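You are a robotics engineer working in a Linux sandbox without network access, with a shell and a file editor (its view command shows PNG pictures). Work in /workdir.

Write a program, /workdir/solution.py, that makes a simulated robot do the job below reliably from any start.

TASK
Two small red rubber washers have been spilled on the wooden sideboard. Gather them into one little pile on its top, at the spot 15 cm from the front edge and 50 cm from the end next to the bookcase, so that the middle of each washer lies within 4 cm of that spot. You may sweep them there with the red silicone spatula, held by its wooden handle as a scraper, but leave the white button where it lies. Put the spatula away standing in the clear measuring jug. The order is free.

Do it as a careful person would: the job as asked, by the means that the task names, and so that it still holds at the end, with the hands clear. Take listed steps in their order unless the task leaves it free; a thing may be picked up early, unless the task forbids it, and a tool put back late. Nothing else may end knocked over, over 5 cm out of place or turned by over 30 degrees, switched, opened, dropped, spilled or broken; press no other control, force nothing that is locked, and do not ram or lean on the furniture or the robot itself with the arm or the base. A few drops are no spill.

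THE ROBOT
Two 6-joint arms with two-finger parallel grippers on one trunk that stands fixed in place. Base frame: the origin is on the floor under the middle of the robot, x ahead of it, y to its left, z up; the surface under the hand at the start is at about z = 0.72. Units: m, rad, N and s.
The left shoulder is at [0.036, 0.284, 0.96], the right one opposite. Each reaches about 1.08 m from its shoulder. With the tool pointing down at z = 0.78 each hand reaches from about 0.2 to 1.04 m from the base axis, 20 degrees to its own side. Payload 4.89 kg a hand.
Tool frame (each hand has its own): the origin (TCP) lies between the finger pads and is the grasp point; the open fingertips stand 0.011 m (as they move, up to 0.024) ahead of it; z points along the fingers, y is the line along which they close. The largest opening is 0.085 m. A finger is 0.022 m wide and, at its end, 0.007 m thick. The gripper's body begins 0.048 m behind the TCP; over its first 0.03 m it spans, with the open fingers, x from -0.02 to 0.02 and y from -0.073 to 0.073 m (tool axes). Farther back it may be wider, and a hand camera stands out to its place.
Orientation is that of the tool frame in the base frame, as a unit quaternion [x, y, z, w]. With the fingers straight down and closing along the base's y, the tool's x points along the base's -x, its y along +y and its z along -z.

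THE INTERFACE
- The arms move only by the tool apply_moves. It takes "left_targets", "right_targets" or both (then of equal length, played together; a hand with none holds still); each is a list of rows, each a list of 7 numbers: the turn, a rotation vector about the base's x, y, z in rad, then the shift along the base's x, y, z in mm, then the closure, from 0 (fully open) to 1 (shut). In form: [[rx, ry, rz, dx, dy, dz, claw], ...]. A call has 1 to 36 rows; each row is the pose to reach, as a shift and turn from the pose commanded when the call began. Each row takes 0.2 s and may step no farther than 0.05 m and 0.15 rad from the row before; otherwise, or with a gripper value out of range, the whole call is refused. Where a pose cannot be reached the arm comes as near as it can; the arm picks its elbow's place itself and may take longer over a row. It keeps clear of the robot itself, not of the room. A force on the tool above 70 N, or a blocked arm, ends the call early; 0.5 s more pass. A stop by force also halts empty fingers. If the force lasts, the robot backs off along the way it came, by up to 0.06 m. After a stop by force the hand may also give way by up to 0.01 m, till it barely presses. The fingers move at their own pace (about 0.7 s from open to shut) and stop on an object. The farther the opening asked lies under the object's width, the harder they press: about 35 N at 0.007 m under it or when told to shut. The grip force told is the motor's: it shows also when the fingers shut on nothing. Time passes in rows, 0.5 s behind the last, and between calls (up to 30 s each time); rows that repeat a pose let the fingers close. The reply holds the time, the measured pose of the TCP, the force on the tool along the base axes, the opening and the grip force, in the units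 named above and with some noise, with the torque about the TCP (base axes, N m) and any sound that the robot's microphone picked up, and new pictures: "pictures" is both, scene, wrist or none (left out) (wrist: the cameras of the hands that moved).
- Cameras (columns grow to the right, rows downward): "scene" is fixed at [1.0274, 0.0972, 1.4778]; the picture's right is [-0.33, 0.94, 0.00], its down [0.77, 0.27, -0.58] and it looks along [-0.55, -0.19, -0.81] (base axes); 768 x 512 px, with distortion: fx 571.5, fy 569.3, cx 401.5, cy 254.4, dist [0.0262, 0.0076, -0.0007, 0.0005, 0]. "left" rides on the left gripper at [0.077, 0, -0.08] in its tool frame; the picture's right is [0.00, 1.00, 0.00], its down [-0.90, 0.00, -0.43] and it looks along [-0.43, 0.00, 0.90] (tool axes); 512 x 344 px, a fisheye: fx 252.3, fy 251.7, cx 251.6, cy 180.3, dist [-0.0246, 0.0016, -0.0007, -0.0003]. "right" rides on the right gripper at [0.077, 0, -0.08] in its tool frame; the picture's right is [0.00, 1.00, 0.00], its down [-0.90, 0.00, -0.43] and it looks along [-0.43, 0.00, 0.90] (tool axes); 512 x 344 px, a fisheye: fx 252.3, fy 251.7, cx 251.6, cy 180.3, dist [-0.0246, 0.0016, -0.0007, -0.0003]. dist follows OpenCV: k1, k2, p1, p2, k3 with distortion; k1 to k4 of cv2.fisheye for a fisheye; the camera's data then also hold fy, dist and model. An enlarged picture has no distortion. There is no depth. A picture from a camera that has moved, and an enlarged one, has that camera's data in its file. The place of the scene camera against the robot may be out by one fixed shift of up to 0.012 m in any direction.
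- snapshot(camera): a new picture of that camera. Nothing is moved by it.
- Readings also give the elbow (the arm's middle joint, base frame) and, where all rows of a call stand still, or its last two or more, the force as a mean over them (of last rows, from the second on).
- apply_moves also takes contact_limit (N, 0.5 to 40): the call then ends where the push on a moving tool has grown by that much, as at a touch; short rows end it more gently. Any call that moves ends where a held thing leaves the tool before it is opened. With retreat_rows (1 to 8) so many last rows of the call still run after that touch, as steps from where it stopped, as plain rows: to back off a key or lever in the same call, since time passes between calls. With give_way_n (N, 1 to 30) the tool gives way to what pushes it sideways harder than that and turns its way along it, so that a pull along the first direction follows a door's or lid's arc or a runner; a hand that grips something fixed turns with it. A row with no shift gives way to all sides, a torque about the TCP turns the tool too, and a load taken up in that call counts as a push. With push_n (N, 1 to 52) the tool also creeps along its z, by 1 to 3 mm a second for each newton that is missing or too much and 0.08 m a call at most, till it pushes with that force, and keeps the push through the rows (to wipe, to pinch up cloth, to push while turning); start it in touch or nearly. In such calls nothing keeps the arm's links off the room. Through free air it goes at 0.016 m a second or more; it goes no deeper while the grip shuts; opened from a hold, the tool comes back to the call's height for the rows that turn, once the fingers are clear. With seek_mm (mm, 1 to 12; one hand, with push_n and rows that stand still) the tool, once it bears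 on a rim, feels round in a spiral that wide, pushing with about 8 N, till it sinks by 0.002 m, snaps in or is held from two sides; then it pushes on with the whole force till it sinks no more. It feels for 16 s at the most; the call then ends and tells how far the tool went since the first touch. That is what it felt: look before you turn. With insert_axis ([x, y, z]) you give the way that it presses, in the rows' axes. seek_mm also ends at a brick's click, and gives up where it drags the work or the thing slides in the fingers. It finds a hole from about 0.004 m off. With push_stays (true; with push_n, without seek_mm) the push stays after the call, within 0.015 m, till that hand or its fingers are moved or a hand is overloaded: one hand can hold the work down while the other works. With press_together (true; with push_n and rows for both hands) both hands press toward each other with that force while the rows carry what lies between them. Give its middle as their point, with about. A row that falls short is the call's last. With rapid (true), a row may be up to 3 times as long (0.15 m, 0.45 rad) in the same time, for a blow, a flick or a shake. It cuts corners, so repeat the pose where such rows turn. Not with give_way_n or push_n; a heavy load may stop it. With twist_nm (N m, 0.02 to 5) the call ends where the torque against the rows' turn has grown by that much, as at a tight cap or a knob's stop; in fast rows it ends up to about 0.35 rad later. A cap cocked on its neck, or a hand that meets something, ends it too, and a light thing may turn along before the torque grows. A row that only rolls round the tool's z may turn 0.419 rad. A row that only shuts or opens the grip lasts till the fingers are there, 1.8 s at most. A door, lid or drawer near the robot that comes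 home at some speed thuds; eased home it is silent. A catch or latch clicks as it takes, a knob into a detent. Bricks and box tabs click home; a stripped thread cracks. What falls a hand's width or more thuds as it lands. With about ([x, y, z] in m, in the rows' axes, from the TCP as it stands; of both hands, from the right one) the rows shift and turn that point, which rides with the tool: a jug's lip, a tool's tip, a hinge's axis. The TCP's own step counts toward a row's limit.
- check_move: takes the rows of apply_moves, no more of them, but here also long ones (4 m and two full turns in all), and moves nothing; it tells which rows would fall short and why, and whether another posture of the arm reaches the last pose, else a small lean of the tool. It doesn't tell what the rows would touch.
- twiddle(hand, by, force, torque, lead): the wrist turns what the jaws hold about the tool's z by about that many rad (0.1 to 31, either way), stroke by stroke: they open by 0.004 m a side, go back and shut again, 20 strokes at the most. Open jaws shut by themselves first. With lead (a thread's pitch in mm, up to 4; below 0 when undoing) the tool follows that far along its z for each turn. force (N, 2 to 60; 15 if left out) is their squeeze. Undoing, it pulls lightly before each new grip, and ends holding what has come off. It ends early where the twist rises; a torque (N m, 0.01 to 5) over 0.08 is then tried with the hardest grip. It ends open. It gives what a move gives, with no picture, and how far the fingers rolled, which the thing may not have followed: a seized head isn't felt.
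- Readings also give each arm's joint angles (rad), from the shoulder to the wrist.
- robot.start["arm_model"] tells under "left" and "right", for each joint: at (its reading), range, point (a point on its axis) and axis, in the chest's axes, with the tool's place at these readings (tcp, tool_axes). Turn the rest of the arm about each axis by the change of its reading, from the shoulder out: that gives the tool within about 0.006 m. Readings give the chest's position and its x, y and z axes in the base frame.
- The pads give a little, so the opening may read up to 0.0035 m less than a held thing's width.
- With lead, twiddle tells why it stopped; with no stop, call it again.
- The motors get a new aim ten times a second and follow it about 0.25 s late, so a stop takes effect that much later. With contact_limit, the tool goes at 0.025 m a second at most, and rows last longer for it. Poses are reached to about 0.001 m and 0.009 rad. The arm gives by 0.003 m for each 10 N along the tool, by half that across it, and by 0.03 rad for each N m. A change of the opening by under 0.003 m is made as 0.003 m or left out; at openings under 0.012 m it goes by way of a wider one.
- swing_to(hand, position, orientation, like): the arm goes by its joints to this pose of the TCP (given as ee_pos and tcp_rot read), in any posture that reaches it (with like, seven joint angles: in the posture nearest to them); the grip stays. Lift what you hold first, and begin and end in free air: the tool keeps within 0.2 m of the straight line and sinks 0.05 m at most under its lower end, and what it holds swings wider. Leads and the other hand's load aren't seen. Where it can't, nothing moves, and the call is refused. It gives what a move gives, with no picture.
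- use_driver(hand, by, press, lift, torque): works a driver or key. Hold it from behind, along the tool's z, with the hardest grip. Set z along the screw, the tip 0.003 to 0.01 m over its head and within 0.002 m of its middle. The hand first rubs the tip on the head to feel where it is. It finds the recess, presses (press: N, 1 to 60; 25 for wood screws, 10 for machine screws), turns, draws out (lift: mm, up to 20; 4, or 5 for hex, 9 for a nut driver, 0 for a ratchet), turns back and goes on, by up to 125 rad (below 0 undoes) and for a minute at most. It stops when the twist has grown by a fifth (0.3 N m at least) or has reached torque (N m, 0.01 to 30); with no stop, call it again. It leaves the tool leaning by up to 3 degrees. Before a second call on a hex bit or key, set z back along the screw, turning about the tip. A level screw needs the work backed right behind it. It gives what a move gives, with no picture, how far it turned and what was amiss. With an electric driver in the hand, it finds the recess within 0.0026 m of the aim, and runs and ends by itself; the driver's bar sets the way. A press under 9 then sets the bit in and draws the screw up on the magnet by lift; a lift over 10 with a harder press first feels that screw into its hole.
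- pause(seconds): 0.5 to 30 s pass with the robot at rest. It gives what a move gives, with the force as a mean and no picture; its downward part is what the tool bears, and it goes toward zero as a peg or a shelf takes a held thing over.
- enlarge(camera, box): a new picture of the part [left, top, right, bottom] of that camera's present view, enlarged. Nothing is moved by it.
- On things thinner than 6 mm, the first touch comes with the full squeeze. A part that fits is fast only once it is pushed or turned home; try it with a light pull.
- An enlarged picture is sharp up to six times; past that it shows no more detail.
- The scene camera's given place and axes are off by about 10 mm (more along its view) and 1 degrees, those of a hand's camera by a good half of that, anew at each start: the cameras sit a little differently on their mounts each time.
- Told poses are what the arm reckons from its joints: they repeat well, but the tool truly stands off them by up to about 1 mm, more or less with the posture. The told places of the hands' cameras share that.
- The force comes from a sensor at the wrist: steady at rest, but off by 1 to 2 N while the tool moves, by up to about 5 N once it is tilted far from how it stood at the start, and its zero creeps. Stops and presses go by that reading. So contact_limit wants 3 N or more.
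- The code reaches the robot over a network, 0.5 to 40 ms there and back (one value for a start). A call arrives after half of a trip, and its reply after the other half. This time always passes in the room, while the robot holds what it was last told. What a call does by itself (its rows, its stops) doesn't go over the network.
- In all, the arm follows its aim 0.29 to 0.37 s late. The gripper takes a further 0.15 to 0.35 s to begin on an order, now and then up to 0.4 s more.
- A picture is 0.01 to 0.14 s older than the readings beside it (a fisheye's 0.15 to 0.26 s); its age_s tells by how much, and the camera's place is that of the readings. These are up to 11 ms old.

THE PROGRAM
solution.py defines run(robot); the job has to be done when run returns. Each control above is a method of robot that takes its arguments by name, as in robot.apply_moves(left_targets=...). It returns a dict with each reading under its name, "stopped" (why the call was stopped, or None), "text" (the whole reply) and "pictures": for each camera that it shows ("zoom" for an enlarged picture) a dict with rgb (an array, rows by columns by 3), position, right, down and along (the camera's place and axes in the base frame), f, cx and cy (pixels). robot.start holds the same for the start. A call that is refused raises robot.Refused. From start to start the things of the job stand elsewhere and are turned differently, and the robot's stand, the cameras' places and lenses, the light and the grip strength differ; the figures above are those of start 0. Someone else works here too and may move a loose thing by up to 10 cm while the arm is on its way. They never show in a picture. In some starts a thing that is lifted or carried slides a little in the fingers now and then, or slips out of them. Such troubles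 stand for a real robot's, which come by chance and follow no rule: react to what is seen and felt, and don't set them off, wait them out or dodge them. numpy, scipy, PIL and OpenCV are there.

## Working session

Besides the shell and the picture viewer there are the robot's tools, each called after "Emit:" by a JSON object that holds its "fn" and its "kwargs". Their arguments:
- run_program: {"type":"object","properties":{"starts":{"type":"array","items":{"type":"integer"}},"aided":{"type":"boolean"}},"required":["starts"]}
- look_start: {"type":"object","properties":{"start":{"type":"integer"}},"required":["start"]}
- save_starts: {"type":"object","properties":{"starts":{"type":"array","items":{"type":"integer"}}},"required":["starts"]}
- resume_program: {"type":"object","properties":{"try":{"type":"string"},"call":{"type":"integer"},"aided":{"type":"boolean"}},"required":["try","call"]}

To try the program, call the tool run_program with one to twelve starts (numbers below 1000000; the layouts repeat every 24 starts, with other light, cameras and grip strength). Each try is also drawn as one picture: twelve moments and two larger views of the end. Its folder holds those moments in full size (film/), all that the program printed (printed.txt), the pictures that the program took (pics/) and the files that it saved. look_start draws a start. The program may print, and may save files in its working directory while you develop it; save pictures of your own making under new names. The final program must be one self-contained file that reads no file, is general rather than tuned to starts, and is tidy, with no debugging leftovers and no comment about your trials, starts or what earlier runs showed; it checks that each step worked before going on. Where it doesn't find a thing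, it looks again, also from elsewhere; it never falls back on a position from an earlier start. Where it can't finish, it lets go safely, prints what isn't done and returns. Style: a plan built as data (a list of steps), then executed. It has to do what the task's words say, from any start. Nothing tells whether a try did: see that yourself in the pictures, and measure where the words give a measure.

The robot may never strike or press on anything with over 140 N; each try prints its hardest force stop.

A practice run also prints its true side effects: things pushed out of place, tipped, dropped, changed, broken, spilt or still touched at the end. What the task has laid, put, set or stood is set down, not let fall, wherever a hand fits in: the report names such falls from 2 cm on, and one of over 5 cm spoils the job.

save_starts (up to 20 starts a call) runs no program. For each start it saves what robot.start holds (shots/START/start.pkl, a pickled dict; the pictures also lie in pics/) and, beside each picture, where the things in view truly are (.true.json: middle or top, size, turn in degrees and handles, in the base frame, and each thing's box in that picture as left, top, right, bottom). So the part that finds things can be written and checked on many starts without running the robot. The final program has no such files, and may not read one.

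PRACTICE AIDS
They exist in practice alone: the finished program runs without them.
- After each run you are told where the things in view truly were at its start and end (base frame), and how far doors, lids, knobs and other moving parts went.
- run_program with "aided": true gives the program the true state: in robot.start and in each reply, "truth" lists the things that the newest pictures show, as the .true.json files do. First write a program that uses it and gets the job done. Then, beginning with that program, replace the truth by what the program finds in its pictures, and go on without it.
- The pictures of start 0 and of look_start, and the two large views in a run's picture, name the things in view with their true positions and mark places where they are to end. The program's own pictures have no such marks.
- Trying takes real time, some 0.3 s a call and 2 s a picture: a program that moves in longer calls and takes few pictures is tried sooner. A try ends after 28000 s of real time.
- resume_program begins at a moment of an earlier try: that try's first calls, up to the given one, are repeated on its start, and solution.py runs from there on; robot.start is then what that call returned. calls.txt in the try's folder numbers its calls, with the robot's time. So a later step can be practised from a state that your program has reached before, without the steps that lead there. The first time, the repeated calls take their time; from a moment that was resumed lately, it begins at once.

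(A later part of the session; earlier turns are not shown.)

```bash
cd /workdir && cat src/p1_geometry.py
```

```text
"""Sweep two washers into a pile on the sideboard and stand the spatula in the measuring jug.

The hand cameras survey the top and are calibrated on what lies there. The spatula is laid with
its handle over the front edge, taken by the left hand, and used in short guarded pushes with a
look after each. Then it is leaned into the jug. Units are m, rad and N. Places on the sideboard
are (u, v, h): from the end by the bookcase, from the front edge, and above the top.
"""
import contextlib
import functools
import itertools
from collections import Counter, namedtuple

import cv2
import numpy as np
from scipy import ndimage
from scipy.optimize import least_squares
from scipy.sparse.csgraph import dijkstra
from scipy.spatial.distance import cdist
from scipy.spatial.transform import Rotation

UP = np.array([0.0, 0.0, 1.0])
HANDS = ('left', 'right')
CAMERAS = ('scene', *HANDS)

# The task and the room.
TOP_Z = 0.72
SPOT = (0.50, 0.15)
SPOT_RADIUS = 0.04
BOOKCASE_SIDE, BOOKCASE_FRONT = -0.07, 0.14
MOVED_AT_MOST = 0.15

# Shapes of the things. The spatula's frame has its origin at the middle of the blade's tip,
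# x out of the blade's face and z from the handle toward the tip.
WASHER_RADIUS, WASHER_HEIGHT = 0.012, 0.004
SPATULA_LENGTH, SPATULA_THICKNESS = 0.266, 0.013
BLADE_LENGTH, BLADE_MIDDLE, BLADE_HALF_WIDTH, HANDLE_HALF_WIDTH = 0.104, 0.049, 0.027, 0.0085
JUG_HEIGHT, JUG_RIM_RADIUS, JUG_FOOT_RADIUS, JUG_FLOOR, JUG_WATER = 0.145, 0.0585, 0.045, 0.004, 0.054
METRONOME_HEIGHT, METRONOME_HALF_FOOT, METRONOME_HALF_TOP = 0.21, 0.0565, 0.018

# The middle of the finger pads in the tool frame, with the fingers nearly shut.
PAD_MIDDLE = np.array([0.0, 0.0, 0.005])
FULL_OPENING, HANDLE_OPENING = 0.085, 0.046


class Setback(Exception):
    """A step did not work; the plan is taken up again from what is seen."""


# ---------------------------------------------------------------------------- geometry

def unit(vector):
    vector = np.asarray(vector, float)
    return vector / np.linalg.norm(vector, axis=-1, keepdims=True)


def heading(angle):
    """The level unit vector(s) at this angle from the base's x."""
    angle = np.asarray(angle, float)
    return np.stack([np.cos(angle), np.sin(angle), np.zeros_like(angle)], -1)


def azimuth(vector):
    return np.arctan2(vector[..., 1], vector[..., 0])


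def level(vector):
    return np.asarray(vector, float) * [1, 1, 0]


def gap(a, b):
    """Distance between places as seen from above."""
    return np.linalg.norm(level(np.subtract(a, b)), axis=-1)


def pose_of(origin, x, z):
    """4x4 pose(s) with this origin and z, whose x is as near to the given one as it can be."""
    origin, x, z = np.broadcast_arrays(origin, x, unit(z))
    y = unit(np.cross(z, x))
    pose = np.zeros(z.shape[:-1] + (4, 4))
    pose[..., :3, :] = np.stack([np.cross(y, z), y, z, origin], -1)
    pose[..., 3, 3] = 1
    return pose


def shifted(pose, shift):
    return pose_of(pose[..., :3, 3] + shift, pose[..., :3, 0], pose[..., :3, 2])


def carry(pose, points):
    """Points given in the pose's frame, in the frame that the pose is given in."""
    return points @ np.swapaxes(pose[..., :3, :3], -1, -2) + pose[..., None, :3, 3]


def turned(pose, angle):
    """The pose(s) turned about the vertical through their origin."""
    turn = pose_of(np.zeros(3), heading(angle), UP)[..., :3, :3] @ pose[..., :3, :3]
    return pose_of(pose[..., :3, 3], turn[..., 0], turn[..., 2])


def turn_between(a, b):
    trace = np.sum(a[..., :3, :3] * b[..., :3, :3], axis=(-1, -2))
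    return np.arccos(np.clip((trace - 1) / 2, -1, 1))


def effort(a, b):
    """How far apart two poses are, with a radian counted as 0.12 m."""
    return np.linalg.norm(a[..., :3, 3] - b[..., :3, 3], axis=-1) + 0.12 * turn_between(a, b)


def grid(*axes):
    """All combinations of the axes' values, one flat array for each axis."""
    return [values.ravel() for values in np.meshgrid(*axes, indexing='ij')]


def box_distance(points, low, high):
    """Distance from an axis-parallel box; below zero inside it."""
    out = np.maximum(np.subtract(low, points), np.subtract(points, high))
    return np.linalg.norm(np.maximum(out, 0), axis=-1) + np.minimum(out.max(-1), 0)


def column_distance(points, foot, radii, heights):
    """Distance from an upright round body with these radii at these two heights above its foot."""
    height = points[..., 2] - foot[2]
    aside = gap(points, foot) - np.interp(height, heights, radii)
    beyond = np.maximum(heights[0] - height, height - heights[1])
    return np.hypot(np.maximum(aside, 0), np.maximum(beyond, 0)) + np.minimum(np.maximum(aside, beyond), 0)


def cheapest_path(costs, is_free, likeness, patience=150):
    """The nodes after the first on a cheap way to the last one that has only free legs, or None.

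    Legs are checked only when they are needed, and a blocked one makes those like it dearer.
    """
    is_free, costs = functools.cache(is_free), costs.copy()
    for _ in range(patience):
        totals, before = dijkstra(costs, indices=0, return_predecessors=True)
        if np.isinf(totals[-1]):
            break
        path = [len(costs) - 1]
        while path[0] != 0:
            path.insert(0, before[path[0]])
        blocked = next((leg for leg in zip(path, path[1:]) if not is_free(*leg)), None)
        if blocked is None:
            return path[1:]
        costs += 0.2 * np.outer(*likeness[list(blocked)])
        costs[blocked] = np.inf
    return None


class Sideboard:
    """The top's frame: its front corner by the bookcase, and its depth."""

    def __init__(self, corner, backward, depth):
        self.corner, self.depth = np.asarray(corner, float), depth
        self.axes = np.array([np.cross(UP, backward), backward, UP])
        self.along, self.backward = self.axes[:2]

    def at(self, u, v, h=0.0):
        return self.corner + np.stack(np.broadcast_arrays(u, v, h), -1) @ self.axes

    def local(self, points):
        return (np.asarray(points) - self.corner) @ self.axes.T

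    def inset(self, points):
        """How far inside the top's edges the points lie."""
        u, v, _ = np.moveaxis(self.local(points), -1, 0)
        return np.minimum(u, np.minimum(v, self.depth - v))


# ---------------------------------------------------------------------------- the robot's body

def fingertip(opening):
    """How far ahead of the TCP the fingertips stand at this opening."""
    return 0.0245 - 0.0135 * min(abs(opening) / FULL_OPENING, 1) ** 2.7


def gripper_balls(opening):
    """Balls (x, y, z, radius) in the tool frame that fill the gripper, its camera and the wrist."""
    half = opening / 2
    finger = [(half + 0.004, fingertip(opening) - 0.012, 0.012), (half + 0.005, -0.006, 0.012),
              (half + 0.014, -0.026, 0.017), (0.6 * half + 0.034, -0.046, 0.018),
              (0.25 * half + 0.040, -0.068, 0.020)]
    balls = [(0, side * y, z, radius) for y, z, radius in finger for side in (-1, 1)]
    balls += [(0, 0, -0.075, 0.032), (0, 0, -0.110, 0.040), (0, 0, -0.155, 0.042),
              (0, 0, -0.200, 0.044), (0, 0, -0.245, 0.050), (0, 0, -0.270, 0.046),
              (0.052, 0, -0.110, 0.016), (0.084, 0, -0.094, 0.026)]
    return np.array(balls)


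def spatula_balls():
    """Balls (x, y, z, radius) in the spatula's frame that fill it."""
    blade = [(0, y, -s, 0.007) for s in (0.009, 0.032, 0.055, 0.078) for y in (-0.021, 0, 0.021)]
    handle = [(0, 0, -s, 0.009) for s in np.linspace(0.1, SPATULA_LENGTH - 0.009, 9)]
    return np.array(blade + handle)


def placed(pose, balls):
    """Balls given in the pose's frame, in the frame that the pose is given in."""
    centres = carry(pose, balls[:, :3])
    return np.concatenate([centres, np.broadcast_to(balls[:, 3:], centres.shape[:-1] + (1,))], -1)


class Arm:
    """One arm's geometry, in the posture with the elbow up and the wrist behind the tool."""

    UPPER, FORE, OFFSET, WRIST, HAND = 0.425, 0.392, 0.134, 0.100, 0.242
    REACH, ROLL = (0.16, 0.808), 2.99
    BEAM = ((-0.10, -0.56, 0.745), (0.165, 0.56, 0.80))

    def __init__(self, name, start):
        self.base = np.add(start['chest position'], start['arm_model'][name]['point'][0])
        self.offset = -self.OFFSET if name == 'left' else self.OFFSET

    def _axes(self, position, z):
        """The wrist's crossing point, the shoulder's axis and the middle wrist joint's axis."""
        cross = position - self.HAND * z
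        radius = np.maximum(gap(cross, self.base), self.OFFSET)
        outward = heading(azimuth(cross - self.base) - np.arcsin(self.offset / radius))
        shoulder_axis = np.cross(UP, outward)
        return cross, shoulder_axis, unit(np.cross(z, shoulder_axis))

    def roll(self, pose):
        """The last joint's angle: zero with the camera toward the wrist."""
        z, x = pose[..., :3, 2], -pose[..., :3, 0]
        axis = self._axes(pose[..., :3, 3], z)[2]
        return np.arctan2(np.sum(np.cross(axis, x) * z, -1), np.sum(axis * x, -1))

    def _chain(self, pose):
        cross, shoulder_axis, axis = self._axes(pose[..., :3, 3], pose[..., :3, 2])
        middle = cross - self.WRIST * axis
        return middle, middle - self.offset * shoulder_axis, shoulder_axis

    def reaches(self, pose):
        _, wrist, shoulder_axis = self._chain(pose)
        span = np.linalg.norm(wrist - self.base, axis=-1)
        ahead = np.sum(np.cross(wrist - self.base, shoulder_axis) * UP, -1)
        sideways = np.abs(np.sum(pose[..., :3, 2] * shoulder_axis, -1))
        return ((span > self.REACH[0]) & (span < self.REACH[1]) & (ahead > 0.1)
                & (np.abs(self.roll(pose)) < self.ROLL) & (sideways < 0.9))

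    def balls(self, pose, opening):
        """Balls that fill the gripper and, after those, the arm from the wrist to the shoulder."""
        middle, wrist, shoulder_axis = self._chain(pose)
        span = np.linalg.norm(wrist - self.base, axis=-1, keepdims=True)
        toward = (wrist - self.base) / span
        along = np.minimum((self.UPPER ** 2 - self.FORE ** 2 + span ** 2) / (2 * span), self.UPPER)
        rise = np.sqrt(np.maximum(self.UPPER ** 2 - along ** 2, 0))
        elbow = self.base + along * toward + rise * np.cross(toward, shoulder_axis)
        aside = self.offset * shoulder_axis
        links = [(middle, 0.062), ((middle + wrist) / 2, 0.045), (wrist, 0.060)]
        links += [(wrist + part * (elbow - wrist), 0.05) for part in np.linspace(0.17, 0.83, 5)]
        links += [(elbow, 0.075)]
        links += [(elbow + aside + part * (self.base - elbow), 0.07) for part in np.linspace(0, 1, 6)]
        arm = np.stack([np.concatenate([centre, np.full_like(span, radius)], -1)
                        for centre, radius in links], -2)
        return np.concatenate([placed(pose, gripper_balls(opening)), arm], -2)

    def toil(self, start, end):
        """The length of the way between poses, with its turning counted by the time that it takes."""
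        turning = np.maximum(turn_between(start, end), np.abs(self.roll(end) - self.roll(start)) - 0.5)
        return np.linalg.norm(end[..., :3, 3] - start[..., :3, 3], axis=-1) + 0.3 * turning

    def between(self, start, end, parts, pivot):
        """Poses on a way that keeps the last joint in range. The pivot, a pose in the tool frame, goes straight."""
        def blend(first, last):
            return first + np.multiply.outer(parts, last - first)

        ends = np.stack([start, end])
        x, _, z, position = np.moveaxis(blend(*(ends @ pivot))[:, :3], -1, 0)
        if self.toil(start, end) > np.linalg.norm(end[:3, 3] - start[:3, 3]) + 0.1:
            roll = np.unwrap([self.roll(ends), self.roll(ends @ pivot)], axis=0)[1]
            roll, axis = blend(*roll)[:, None], self._axes(position, unit(z))[2]
            x = -axis * np.cos(roll) - np.cross(unit(z), axis) * np.sin(roll)
        return pose_of(position, x, z) @ np.linalg.inv(pivot)

    def way(self, start, end, pivot, shift, turn):
        """That way after its start, in equal steps of at most this shift and turn."""
        poses = self.between(start, end, np.linspace(0, 1, 13), pivot)
        shifts = np.linalg.norm(np.diff(poses[:, :3, 3], axis=0), axis=1)
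        count = np.ceil(max(12 * shifts.max() / shift, 12 * turn_between(poses[1:], poses[:-1]).max() / turn, 1))
        return self.between(start, end, np.arange(1, count + 1) / count, pivot)

    def parked(self):
        """High up in front of the shoulder, where the camera overlooks the room."""
        return pose_of(self.base + [0.35, self.offset, 0.42], [-1, 0, 0], -UP)
```

```bash
cd /workdir && cat src/p3_motion.py
```

```text
# ---------------------------------------------------------------------------- moving among the things

class Room:
    """What is known of the sideboard and of the things on it. The washers are named 0 and 1."""

    MARGINS = {'sideboard': 0.0, 'spatula': 0.002, 'button': 0.005, 0: 0.002, 1: 0.002}

    def __init__(self):
        self.board = self.button = self.metronome = self.jug = self.jug_handle = self.spatula = None
        self.washers = {}
        self.missing = {0, 1, 'spatula', 'jug'}
        self.surveyed = self.stowed = False

    @property
    def spot(self):
        return self.board.at(*SPOT)

    def distances(self, points):
        """For each obstacle by name, how far the points are from it."""
        local, depth = self.board.local(points), self.board.depth
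        found = {'trunk': box_distance(points, *Arm.BEAM), 'wall': depth + 0.005 - local[..., 1]}
        if not self.surveyed:
            found['unseen'] = box_distance(local, (-2, 0, -1), (2, depth, 0.24))
            return found
        found['sideboard'] = np.minimum(box_distance(local, (0, 0, -1), (2, depth, 0)),
                                        box_distance(local, (0, -0.04, -1), (2, 0, -0.07)))
        found['bookcase'] = box_distance(local, (-2, BOOKCASE_FRONT, -1), (BOOKCASE_SIDE, 2, 2))
        for name, place in [*self.washers.items(), ('button', self.button)]:
            if place is not None:
                found[name] = column_distance(points, place, (WASHER_RADIUS,) * 2, (-1, WASHER_HEIGHT / 2))
        if self.metronome is not None:
            found['metronome'] = self._from_metronome(local - self.board.local(self.metronome))
        if self.jug is not None:
            found['jug'] = self._from_jug(points)
        if self.stowed:
            found['spatula'] = column_distance(points, self.jug, (0.05, 0.11), (JUG_HEIGHT, SPATULA_LENGTH))
        elif self.spatula is not None:
            inside = (points - self.spatula[:3, 3]) @ self.spatula[:3, :3]
            half = SPATULA_THICKNESS / 2
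            found['spatula'] = np.minimum(*(
                box_distance(inside, (-half, -width, -length), (half, width, 0)) for width, length in
                ((BLADE_HALF_WIDTH, BLADE_LENGTH), (HANDLE_HALF_WIDTH, SPATULA_LENGTH))))
        return found

    @staticmethod
    def _from_metronome(local):
        """The tapered case, with the rod and its catch in front and the key at the side."""
        half = np.interp(local[..., 2], (0, METRONOME_HEIGHT), (METRONOME_HALF_FOOT, METRONOME_HALF_TOP))
        high = np.stack([half, half, np.full_like(half, METRONOME_HEIGHT)], -1)
        return np.min([box_distance(local, -high, high),
                       box_distance(local, (-0.015, -0.068, 0.05), (0.015, 0, 0.20)),
                       box_distance(local, (-0.020, -0.087, 0.05), (0.020, 0, 0.075)),
                       box_distance(local, (-0.085, -0.015, 0.015), (0, 0.015, 0.045))], 0)

    def _from_jug(self, points):
        """The body with its spout and handle; a handle that wasn't made out may be on any side."""
        body = column_distance(points, self.jug, (JUG_FOOT_RADIUS, JUG_RIM_RADIUS + 0.002), (0, JUG_HEIGHT))
        if self.jug_handle is None:
            return np.minimum(body, column_distance(points, self.jug, (0.107, 0.107), (0.035, JUG_HEIGHT)))
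        inside = (points - self.jug) @ pose_of(self.jug, heading(self.jug_handle), UP)[:3, :3]
        return np.min([body, box_distance(inside, (0, -0.014, 0.035), (0.107, 0.014, 0.135)),
                       box_distance(inside, (-0.072, -0.014, 0.12), (0, 0.014, JUG_HEIGHT))], 0)

    def clearances(self, balls, ignore=()):
        """The room that sets of balls leave beyond each obstacle's margin, along a new last axis."""
        return np.stack([(distance - balls[..., 3]).min(-1) - self.MARGINS.get(name, 0.012)
                         for name, distance in self.distances(balls[..., :3]).items()
                         if name not in ignore], -1)

    def exposure(self, spatulas):
        """How badly the spatula would fall from these poses: from high up, over an edge or on the metronome."""
        tip, axis = spatulas[..., :3, 3], spatulas[..., :3, 2]
        height = np.minimum(tip, tip - SPATULA_LENGTH * axis)[..., 2] - TOP_Z
        leaning = -unit(level(axis + 0.01 * spatulas[..., :3, 0]))
        fallen = level(tip[..., None, :] + np.linspace(0, SPATULA_LENGTH, 9)[:, None] * leaning[..., None, :])
        exposure = 10 * np.maximum(height, 0) + np.clip(1 - self.board.inset(fallen[..., 3, :]) / 0.06, 0, 2)
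        if self.metronome is not None:
            local = self.board.local(fallen) - self.board.local(level(self.metronome)) + 0.06 * UP
            exposure += np.clip(1.5 - self._from_metronome(local).min(-1) / 0.02, 0, 1.5)
        return exposure


class Hand:
    """One arm with its gripper. While it holds the spatula, hold is the spatula's pose in the tool frame."""

    def __init__(self, name, job):
        self.name, self.job, self.arm = name, job, Arm(name, job.readings)
        self.opening, self.hold = FULL_OPENING, None
        picture = job.readings['pictures'][name]
        self.camera = np.linalg.inv(self.pose) @ pose_of(picture['position'], picture['right'], picture['along'])

    def reading(self, name):
        return np.array(self.job.readings[f'{self.name}_{name}'])

    @property
    def pose(self):
        axes = Rotation.from_quat(self.reading('tcp_rot')).as_matrix()
        return pose_of(self.reading('ee_pos'), axes[:, 0], axes[:, 2])

    @property
    def tip(self):
        """Where the held spatula's tip is."""
        return (self.pose @ self.hold)[:3, 3]

    @property
    def pivot(self):
        """What goes straight in a move, in the tool frame: the scraper's tip, or else the TCP."""
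        return self.hold if self.holds_as_scraper() else np.eye(4)

    @property
    def other(self):
        return next(hand for hand in self.job.hands if hand is not self)

    def balls(self, poses, **state):
        """Balls that fill the arm and its load at these poses; the state may give another opening or hold."""
        hold = state.get('hold', self.hold)
        balls = self.arm.balls(poses, state.get('opening', self.reading('grip_width')))
        return balls if hold is None else np.concatenate([balls, placed(poses @ hold, spatula_balls())], -2)

    def clearances(self, poses, ignore=(), **state):
        """The room left to each obstacle and to the other, parked arm, along a new last axis."""
        balls, other = self.balls(poses, **state), self.other.arm.balls(self.other.arm.parked(), FULL_OPENING)
        apart = (cdist(balls[..., :3].reshape(-1, 3), other[:, :3]) - other[:, 3]).min(1)
        apart = (apart.reshape(balls.shape[:-1]) - balls[..., 3]).min(-1, keepdims=True)
        return np.concatenate([self.job.room.clearances(balls, ignore), apart - 0.03], -1)

    def room_left(self, poses, ignore=(), **state):
        """The least clearance at each pose; minus infinity where the pose is out of reach."""
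        left = np.where(self.arm.reaches(poses), 0.0, -np.inf)
        within = np.isfinite(left)
        if within.any():
            left[within] = self.clearances(poses[within], ignore, **state).min(-1)
        return left

    def exposure(self, poses, **state):
        hold = state.get('hold', self.hold)
        return np.zeros(poses.shape[:-2]) if hold is None else self.job.room.exposure(poses @ hold)

    def route(self, start, end, ignore=(), **state):
        """Waypoints of a short way with room to spare, or None. A load is kept low over the top."""
        def round_about(pose):
            inward, (along, backward, _) = unit(level(self.arm.base - pose[:3, 3])), self.job.room.board.axes
            shifts = [up * (UP + share * inward) for up in (0.03, 0.08, 0.16, 0.26) for share in (0, 0.6)]
            shifts += [up * UP + 0.06 * side for up in (0, 0.16) for side in (along, -along, backward, -backward)]
            return shifted(pose, np.array([*shifts, 0.12 * inward, -0.08 * pose[:3, 2]]))

        def is_free(nodes, least, first, last):
            poses = self.arm.way(nodes[first], nodes[last], self.pivot, 0.012, 0.05)
            return (np.all(self.arm.reaches(poses) | (effort(poses, start) < 0.015))
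                    and np.all(self.clearances(poses, ignore, **state) >= least))

        _, y, _, origin = (start @ self.pivot)[:3].T
        upright = pose_of(origin, np.cross(UP, y), -UP) @ np.linalg.inv(self.pivot)
        stops = [upright, *self.arm.between(start, end, (0, 0.5, 1), self.pivot)]
        stops = np.concatenate([[upright], *map(round_about, stops)])
        at_ends = self.clearances(np.stack([start, end]), ignore, **state).min(0) - 0.003
        for spare in (0.014, 0.004):
            least = np.minimum(at_ends, spare)
            free = self.arm.reaches(stops) & np.all(self.clearances(stops, ignore, **state) >= least, -1)
            nodes = np.concatenate([[start], stops[free], [end]])
            toll = 1 + self.exposure(nodes, **state)
            costs = 0.05 + self.arm.toil(nodes[:, None], nodes) * (toll[:, None] + toll) / 2
            path = cheapest_path(costs, functools.partial(is_free, nodes, least),
                                 np.exp(-effort(nodes[:, None], nodes) / 0.08))
            if path is not None:
                return nodes[path]
        return None

    def move(self, waypoints, step=0.04, limit=None):
        """Go straight from waypoint to waypoint; with a force limit, tell whether a touch ended it."""
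        waypoints, rows = np.reshape(waypoints, (-1, 4, 4)), []
        for start, end, shift in zip([self.pose, *waypoints], waypoints, np.broadcast_to(step, len(waypoints))):
            rows += [*self.arm.way(start, end, self.pivot, shift, 0.13), end]
        rows = np.array(rows + rows[-1:])
        while len(rows):
            count = np.argmax(np.append(turn_between(rows[:36], self.pose) > 2.8, True))
            part, rows = rows[:count], rows[count:]
            turns = Rotation.from_matrix(part[:, :3, :3] @ self.pose[:3, :3].T).as_rotvec()
            shifts = 1000 * (part[:, :3, 3] - self.pose[:3, 3])
            stopped = self._play(np.hstack([turns, shifts]), **({'contact_limit': limit} if limit else {}))
            if self.hold is not None and not self.pinches():
                self.hold = None
                self.job.room.missing.add('spatula')
                raise Setback('the spatula slipped out of the fingers')
            if stopped and limit:
                return True
            if stopped or effort(self.pose, part[-1]) > 0.012:
                raise Setback(f'the {self.name} arm did not get through: {stopped}')
        return False

    def travel(self, poses):
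        """Travel to this pose, or to the first of these poses that a way leads to."""
        self.other.park()
        self._find_way(poses)

    def _find_way(self, poses):
        for pose in np.reshape(poses, (-1, 4, 4))[:8]:
            if effort(self.pose, pose) < 0.002:
                return
            waypoints = self.route(self.pose, pose)
            if waypoints is not None:
                self.move(waypoints)
                return
        raise Setback(f'there is no free way for the {self.name} arm')

    def park(self):
        if not self.is_parked():
            self._find_way(self.arm.parked())

    def is_parked(self):
        return effort(self.pose, self.arm.parked()) < 0.01

    def open_to(self, opening):
        if opening != self.opening:
            self.opening = opening
            self._play(np.zeros((2, 6)))

    def pinches(self):
        """Whether the fingers stand as far apart as the handle is wide."""
        return abs(self.reading('grip_width') - 2 * HANDLE_HALF_WIDTH) < 0.007

    def holds_as_scraper(self):
        """Whether it has the handle near its end and nearly in line, with enough of it between the pads."""
        return (self.hold is not None and self.hold[2, 2] > np.cos(np.radians(44)) and self.hold[0, 0] > 0
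                and 0.195 < held_length(self.hold) < SPATULA_LENGTH - 0.014)

    def _play(self, rows, **options):
        rows = np.column_stack([rows, np.full(len(rows), 1 - self.opening / FULL_OPENING)]).tolist()
        return self.job.call('apply_moves', **{f'{self.name}_targets': rows}, **options)['stopped']
```

```bash
cd /workdir && cat src/p5_spatula.py src/p6_sweep.py
```

```text
# ---------------------------------------------------------------------------- handling the spatula

# To sweep, the left hand pinches the handle near its end, nearly in line with it. The fingers get
# round the handle like that where it stands out over the front edge.
SCRAPER_ANGLE, SCRAPER_LENGTHS, OVERHANG = np.radians(27), (0.222, 0.229, 0.236), 0.042
HOVER = 0.035

Grip = namedtuple('Grip', 'hand hold twist cost', defaults=(np.eye(4), 0))
Grip.__doc__ = """A way to take the spatula. Where the fingers come down askew, they turn it by twist."""


def scraper_grips(job):
    return [Grip(job.left, hold_of(SCRAPER_ANGLE, length)) for length in SCRAPER_LENGTHS]


def carrying_grips(job):
    """Ways to pinch the handle where it lies on the top, with the fingertips just clear of that."""
    angles = np.radians([30, 45, 60, 75, 90, 105, 120, 135, -60, -75, -90, -105, -120, -135, -150])
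    grips = []
    for hand, angle, length in itertools.product(job.hands, angles, (0.122, 0.145, 0.17, 0.2, 0.23)):
        hold = hold_of(angle, length)
        face = np.sign(angle) * hold[:3, 0]
        upright, leaning = abs(np.sin(angle)), abs(np.cos(angle))
        reach = (fingertip(2 * HANDLE_HALF_WIDTH) - PAD_MIDDLE[2]) * upright + 0.011 * leaning
        rise = reach + 0.001 - SPATULA_THICKNESS / 2
        cost = 3 * length + 0.5 * leaning ** 2 + (0.3 if hand is job.right else 0)
        grips.append(Grip(hand, pose_of(hold[:3, 3] - rise * face, face, hold[:3, 2]), cost=cost))
    return grips


def grip_room(grip, spatulas):
    """The room left for taking or laying the spatula at these poses with this grip."""
    tools = np.reshape(spatulas, (-1, 4, 4)) @ np.linalg.inv(grip.hold)
    left = grip.hand.room_left(tools, ('spatula',), opening=HANDLE_OPENING, hold=None)
    return np.where(grip.hand.arm.reaches(shifted(tools, HOVER * UP)), left, -np.inf)


def lies_clear(room, spatulas):
    """For each of these poses, whether the spatula lies clear of everything else there."""
    return room.clearances(placed(spatulas, spatula_balls()), ('spatula', 'sideboard')).min(-1) > 0.012


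def fitted(room, grip):
    """The grip with the least twist at which it can take the spatula where that lies, or None."""
    angles = np.radians([0, 11, -11, 22, -22])
    axes = np.column_stack([0 * angles, np.sin(angles), np.cos(angles)])
    twists = pose_of((grip.hold[:3, 3] @ grip.hold[:3, 2]) * (axes - [0, 0, 1]), [1, 0, 0], axes)
    spatulas = room.spatula @ twists
    fits = (grip_room(grip, spatulas) > 0.002) & (lies_clear(room, spatulas) | (angles == 0))
    best = np.argmax(fits)
    return grip._replace(twist=twists[best], cost=grip.cost + 3 * abs(angles[best])) if fits[best] else None


def places_at_edge(job):
    """Poses with the handle out over the front edge, where the left hand can take it for sweeping."""
    board, grip = job.room.board, scraper_grips(job)[0]
    u, slant = grid(np.arange(0.2, 1.0, 0.025), np.radians(np.arange(-45, 46, 9)))
    angle = azimuth(board.backward) + slant
    places = lying(board.at(u, -OVERHANG) + (SCRAPER_LENGTHS[0] - BLADE_MIDDLE) * heading(angle), angle)
    places = places[lies_clear(job.room, places)]
    left = np.min([grip_room(grip, turned(places, slack)) for slack in (-0.04, 0, 0.04)], 0)
    roll = job.left.arm.roll(places @ np.linalg.inv(grip.hold))
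    return places[(left > 0.004) & (np.abs(roll) < Arm.ROLL - 0.1)]


def places_on_top(room):
    """Poses with all of the spatula on the top."""
    u, v, angle = grid(np.arange(0.3, 0.95, 0.06), (0.05, 0.11, 0.17, 0.23), np.radians(np.arange(0, 360, 20)))
    places = lying(room.board.at(u, v), angle)
    ends = carry(places, np.array([[0, 0, 0], [0, 0, -SPATULA_LENGTH]]))
    return places[(room.board.inset(ends).min(-1) > 0.02) & lies_clear(room, places)]


def plan_carry(job):
    """A grip and a place to carry the spatula to: the front edge, or a stop on the way there."""
    room, grips, edge = job.room, carrying_grips(job), places_at_edge(job)
    now = [grip for grip in (fitted(room, grip) for grip in grips) if grip is not None]

    def costs(some_grips, places):
        return np.array([np.where(grip_room(grip, places) > 0, grip.cost, np.inf)
                         for grip in some_grips]).reshape(len(some_grips), len(places))

    def best_carry(places, onward):
        """Tries the likeliest pairs of grip and place, and prefers one with a low way between."""
        bounds = costs(now, places) + onward + effort(places, room.spatula)
        order, best, plan = bounds.copy(), np.inf, None
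        for _ in range(min(np.isfinite(bounds).sum(), 14)):
            row, column = np.unravel_index(np.argmin(order), order.shape)
            grip, place = now[row], places[column]
            ends = shifted(np.stack([room.spatula @ grip.twist, place]) @ np.linalg.inv(grip.hold), HOVER * UP)
            if bounds[row, column] < best:
                way = grip.hand.route(*ends, ('spatula',), hold=grip.hold, opening=2 * HANDLE_HALF_WIDTH)
                cost = np.inf if way is None else bounds[row, column] + 3 * (way[:, 2, 3].max() - ends[1, 2, 3])
                best, plan = min((best, plan), (cost, (grip, place)), key=lambda item: item[0])
            order[row] += 0.1
            order[:, column] += 0.02
            order[row, column] = np.inf
        return plan

    slant = np.arccos(np.clip(edge[:, :3, 2] @ room.board.backward, -1, 1))
    plan = best_carry(edge, 0.4 * slant)
    if plan is None:
        stops = places_on_top(room)
        stops = stops[effort(stops, room.spatula) > 0.08]
        onward = [grip for grip, row in zip(grips, costs(grips, edge)) if np.isfinite(row).any()]
        plan = best_carry(stops, costs(onward, stops).min(0, initial=np.inf))
    if plan is None:
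        raise Setback('no way was found to bring the spatula to the front edge')
    return plan


def pick_up(job, grip):
    """Take the spatula with this grip; tells False where a look from close by shows it elsewhere."""
    room, hand, expected = job.room, grip.hand, job.room.spatula
    to_tool = grip.twist @ np.linalg.inv(grip.hold)
    hand.open_to(HANDLE_OPENING + 0.025 * abs(grip.twist[1, 2]))
    heights = shifted(expected @ to_tool, np.array([0.1, 0.07, HOVER])[:, None] * UP)
    hand.travel(heights[hand.room_left(heights) > 0])
    job.expect('spatula', job.look(hand), 'the spatula')
    if effort(room.spatula, expected) > 0.02 or grip_room(grip, room.spatula @ grip.twist)[0] < -0.004:
        return False
    tool = room.spatula @ to_tool
    hand.move(shifted(tool, 0.03 * UP))
    if hand.move(tool, 0.004, limit=5) and effort(hand.pose, tool) > 0.003:
        raise Setback('the fingers met something on the way to the spatula')
    hand.open_to(0)
    if not hand.pinches():
        raise Setback('the fingers missed the spatula')
    hand.hold, room.spatula = grip.hold, None
    hand.move(shifted(hand.pose, HOVER * UP), 0.015)
    return True


def lay_down(job, hand, places):
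    """Lay the spatula at the first of these places that the hand gets to, and look at it."""
    hand.travel(shifted(np.reshape(places, (-1, 4, 4)) @ np.linalg.inv(hand.hold), HOVER * UP))
    above = hand.pose
    hand.move(shifted(above, np.array([0.01 - HOVER, -HOVER])[:, None] * UP), (0.005, 0.0025), limit=6)
    spatula, hand.hold = hand.pose @ hand.hold, None
    job.room.spatula = lying(spatula[:3, 3] - BLADE_MIDDLE * spatula[:3, 2], azimuth(spatula[:3, 2]))
    hand.open_to(HANDLE_OPENING)
    hand.move(shifted(above, 0.01 * UP), 0.015)
    ends = carry(job.room.spatula, np.array([[0, 0, 0], [0, 0, -0.15]]))
    job.expect('spatula', job.look_at(hand, ends), 'the spatula')


def holder(job):
    return next((hand for hand in job.hands if hand.hold is not None), None)


def put_down(job):
    """Lay the spatula at the front edge or, failing that, handle last wherever the top is bare."""
    hand, choices = holder(job), []
    for places, slope in ((places_at_edge(job), 0), (places_on_top(job.room), 0.07)):
        places = pose_of(places[:, :3, 3], UP, places[:, :3, 2] - slope * UP)
        places = places[grip_room(Grip(hand, hand.hold), places) > 0]
        choices.extend(places[np.argsort(hand.arm.toil(hand.pose, places @ np.linalg.inv(hand.hold)))[:4]])
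    lay_down(job, hand, choices)


def take_spatula(job):
    """Take the spatula for sweeping or, where it doesn't lie right for that, lay it better."""
    if holder(job):
        put_down(job)
        return
    for grip in scraper_grips(job):
        if grip_room(grip, job.room.spatula)[0] > 0.002:
            pick_up(job, grip)
            return
    grip, place = plan_carry(job)
    if pick_up(job, grip):
        lay_down(job, grip.hand, place)


# ---------------------------------------------------------------------------- sweeping

# The blade skims just over the top with its tip ahead, like a scraper. A stroke may be made in
# several styles: the blade's tilt, the face that pushes, and how far behind the washer it comes down.
Style = namedtuple('Style', 'tilt face behind cost')
STYLES = [Style(np.radians(tilt), face, behind, tilt_cost + face_cost + behind_cost)
          for tilt, tilt_cost in ((11, 0), (5, 0.05), (0, 0.14), (-8, 0.18))
          for face, face_cost in ((1, 0), (-1, 0.08))
          for behind, behind_cost in ((0.028, 0), (0.021, 0.05))]
SKIM, BLADE_HOVER, LONGEST_PUSH, BLADE_TO_WASHER, WASHERS_APART = 0.0007, 0.022, 0.1, 0.014, 0.026

Stroke = namedtuple('Stroke', 'cost style blade target')
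Stroke.__doc__ = """A straight stroke: the blade's pose at its start, and where the washer is to go."""


def best_stroke(job, name, washer, target):
    """The best stroke from here to the target that the arm can make, or None."""
    hand, room, way = job.left, job.room, unit(level(target - washer))
    tilt, face, behind, cost = np.array(STYLES).T[..., None, None]
    part = np.linspace(0, 1, 4)[:, None]
    tips = level((1 - part) * (washer - behind * way) + part * (target - BLADE_TO_WASHER * way)) + TOP_Z * UP
    blades = pose_of(tips, face * way, np.sin(tilt) * way - np.cos(tilt) * UP)
    tools = shifted((blades @ np.linalg.inv(hand.hold))[:, :, None], np.array([0.001, BLADE_HOVER])[:, None] * UP)
    cost = (cost.ravel() + 0.1 * np.array([job.stalls[style.tilt, style.face] for style in STYLES])
            + 0.04 + gap(washer, target) + 0.03 * room.exposure(blades).mean(1)
            + 0.1 * hand.arm.toil(hand.pose, tools[:, 0, 1]))
    cost[~hand.arm.reaches(tools).all((1, 2)) | (room.board.inset(tips[:, 0]) < 0.002)] = np.inf
    for index in np.argsort(cost)[:np.isfinite(cost).sum()]:
        if hand.room_left(tools[index, 0], (name,)).min() > 0 and hand.room_left(tools[index, 1:], (0, 1)).min() > 0:
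            return Stroke(cost[index], STYLES[index], blades[index, 0], target)
    return None


def strokes_along(job, name, washer, target):
    """The strokes that take a washer straight to the target, or None."""
    line = np.linspace(washer, target, 30)
    if any(distance.min() < min(distance[0], WASHER_RADIUS + 0.008) - 1e-4 for obstacle, distance
           in job.room.distances(line).items() if obstacle in ('jug', 'metronome', 'button')):
        return None
    stops = np.linspace(washer, target, int(np.ceil(gap(washer, target) / LONGEST_PUSH)) + 1)
    strokes = list(itertools.takewhile(bool, (best_stroke(job, name, *part) for part in zip(stops, stops[1:]))))
    return strokes if len(strokes) == len(stops) - 1 else None


def pushed_along(other, washer, targets):
    """Where the other washer ends when this one is swept straight to each target."""
    way = unit(level(targets - washer))
    ahead = np.sum((other - washer) * way, -1)
    aside = np.abs(np.cross(way, other - washer)[..., 2])
    front = gap(targets, washer) + np.sqrt(np.maximum(WASHERS_APART ** 2 - aside ** 2, 0))
    caught = (ahead > -0.03) & (aside < BLADE_HALF_WIDTH + 0.008)
    return other + np.where(caught, np.maximum(front - ahead, 0), 0)[..., None] * way


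def plan_stroke(job, name):
    """The first stroke on the best way to the pile: straight, or round one corner."""
    room, washer = job.room, job.room.washers[name]
    spot, other = level(room.spot) + washer[2] * UP, room.washers.get(1 - name, washer + 1)
    radius, angle = grid((0.005, 0.01, 0.015, 0.02), np.radians(np.arange(0, 360, 30)))
    goals = spot + radius[:, None] * heading(angle)
    corners = top_cells(room.board, 0.02, WASHER_HEIGHT / 2).reshape(-1, 3)
    out, back = gap(corners, washer), gap(corners, spot)
    corners = corners[(room.board.inset(corners) > 0.045) & (out > 0.025) & (back > 0.04)
                      & (out + back < gap(washer, spot) + 0.3)]

    def ways_from(start, count):
        """The best goals from this place, each with how untidy it leaves the pile."""
        moved = pushed_along(other, start, goals)
        partner = moved if gap(other, spot) < 0.06 else goals + WASHERS_APART * unit(level(other - spot))
        untidy = (gap(goals, spot) ** 2 + gap(partner, spot) ** 2) / 0.004 + 3 * gap(moved, other)
        untidy[gap(goals, start) < 0.006] = np.inf
        return [(untidy[index], goals[index]) for index in np.argsort(untidy)[:count]]

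    ways = [(untidy, [washer, goal]) for untidy, goal in ways_from(washer, 12)]
    ways += [(untidy + 0.2 + 3 * gap(pushed_along(other, washer, corner), other), [washer, corner, goal])
             for corner in corners for untidy, goal in ways_from(corner, 2)]
    bounds = [extra + sum(0.04 * np.ceil(length / LONGEST_PUSH) + length for length in gap(way[1:], way[:-1]))
              for extra, way in ways]
    best, first, tries = np.inf, None, 0
    for index in np.argsort(bounds):
        if bounds[index] > best or tries > 15:
            break
        extra, way = ways[index]
        legs = list(itertools.takewhile(bool, (strokes_along(job, name, *leg) for leg in zip(way, way[1:]))))
        cost = extra + sum(stroke.cost for leg in legs for stroke in leg)
        if len(legs) == len(way) - 1 and cost < best:
            best, first = cost, legs[0][0]._replace(target=way[1])
        tries += first is not None
    if first is None:
        raise Setback('no way was found to sweep a washer to the spot')
    return first


def set_blade_down(hand, blade):
    """Feel for the top, which also tells how far the spatula stands out of the fingers."""
    tools = shifted(blade @ np.linalg.inv(hand.hold), np.array([0.006, -0.015])[:, None] * UP)
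    touched = hand.move(tools, (0.004, 0.001), limit=3)
    height = hand.tip[2] - TOP_Z
    if height > 0.012:
        raise Setback('the blade met something above the top')
    hand.hold = shifted(hand.hold, height * hand.hold[:3, 2])
    if not touched:
        raise Setback('the blade did not find the top')


def next_push(job, name, way, target):
    """The shifts of the blade and of the washer for a push on toward the target, or None."""
    hand, washer = job.left, job.room.washers[name]
    offset, remaining = level(washer - hand.tip), level(target - washer)
    in_front = 0 < offset @ way < 0.045 and abs(np.cross(way, offset)[2]) < 0.016
    if not in_front or remaining @ way < max(0.9 * gap(washer, target), 0.005):
        return None
    advance = remaining / np.ceil(gap(washer, target) / LONGEST_PUSH)
    shift = advance + (offset @ way - BLADE_TO_WASHER) * way
    free = hand.room_left(shifted(hand.pose, np.linspace(0.2 * shift, shift, 5) + 0.002 * UP), (0, 1)).min() > -0.005
    return (shift, advance) if free else None


def strays(job):
    """The washers that are still to be swept, the nearest to the spot first."""
    room = job.room
    allowed = 0.027 if job.rounds[sweep] < 10 else SPOT_RADIUS - 0.008
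    away = {name: gap(place, room.spot) for name, place in room.washers.items() if name not in room.missing}
    return sorted((name for name in away if away[name] > allowed), key=away.get)


def gathered(job):
    room = job.room
    return not room.missing & {0, 1} and all(gap(place, room.spot) < SPOT_RADIUS - 0.004
                                             for place in room.washers.values())


def sweep(job):
    """Set the blade down behind a washer, and push for as long as the washer is seen in front of it."""
    hand, room, name = job.left, job.room, strays(job)[0]
    stroke, start = plan_stroke(job, name), room.washers[name]
    way = unit(level(stroke.target - start))
    job.stalls[stroke.style.tilt, stroke.style.face] += 1
    hand.travel(shifted(stroke.blade @ np.linalg.inv(hand.hold), BLADE_HOVER * UP))
    job.look(hand)
    if gap(room.washers[name], start) > 0.007 or not hand.holds_as_scraper():
        return
    set_blade_down(hand, stroke.blade)
    lift, seen, jammed = SKIM * UP, {name}, False
    while name in seen and not jammed and (push := next_push(job, name, way, stroke.target)):
        before = room.washers[name]
        jammed = hand.move(shifted(hand.pose, np.array([lift, lift + push[0]])), 0.005, limit=4)
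        room.washers[name] = before + (0 if jammed else push[1])
        lift, seen = 0 * UP, job.look(hand)
        jammed |= gap(room.washers[name], before) < 0.003
    hand.move(shifted(hand.pose, np.array([0.002, BLADE_HOVER])[:, None] * UP - 0.008 * way), 0.012)
    if name not in seen:
        seen = job.look(hand)
    for _ in range(2):
        if name not in seen:
            seen = job.look_at(hand, room.washers[name])
    if gap(room.washers[name], start) > 0.3 * min(gap(start, stroke.target), LONGEST_PUSH):
        job.stalls.clear()
    job.expect(name, seen, 'a washer')
```

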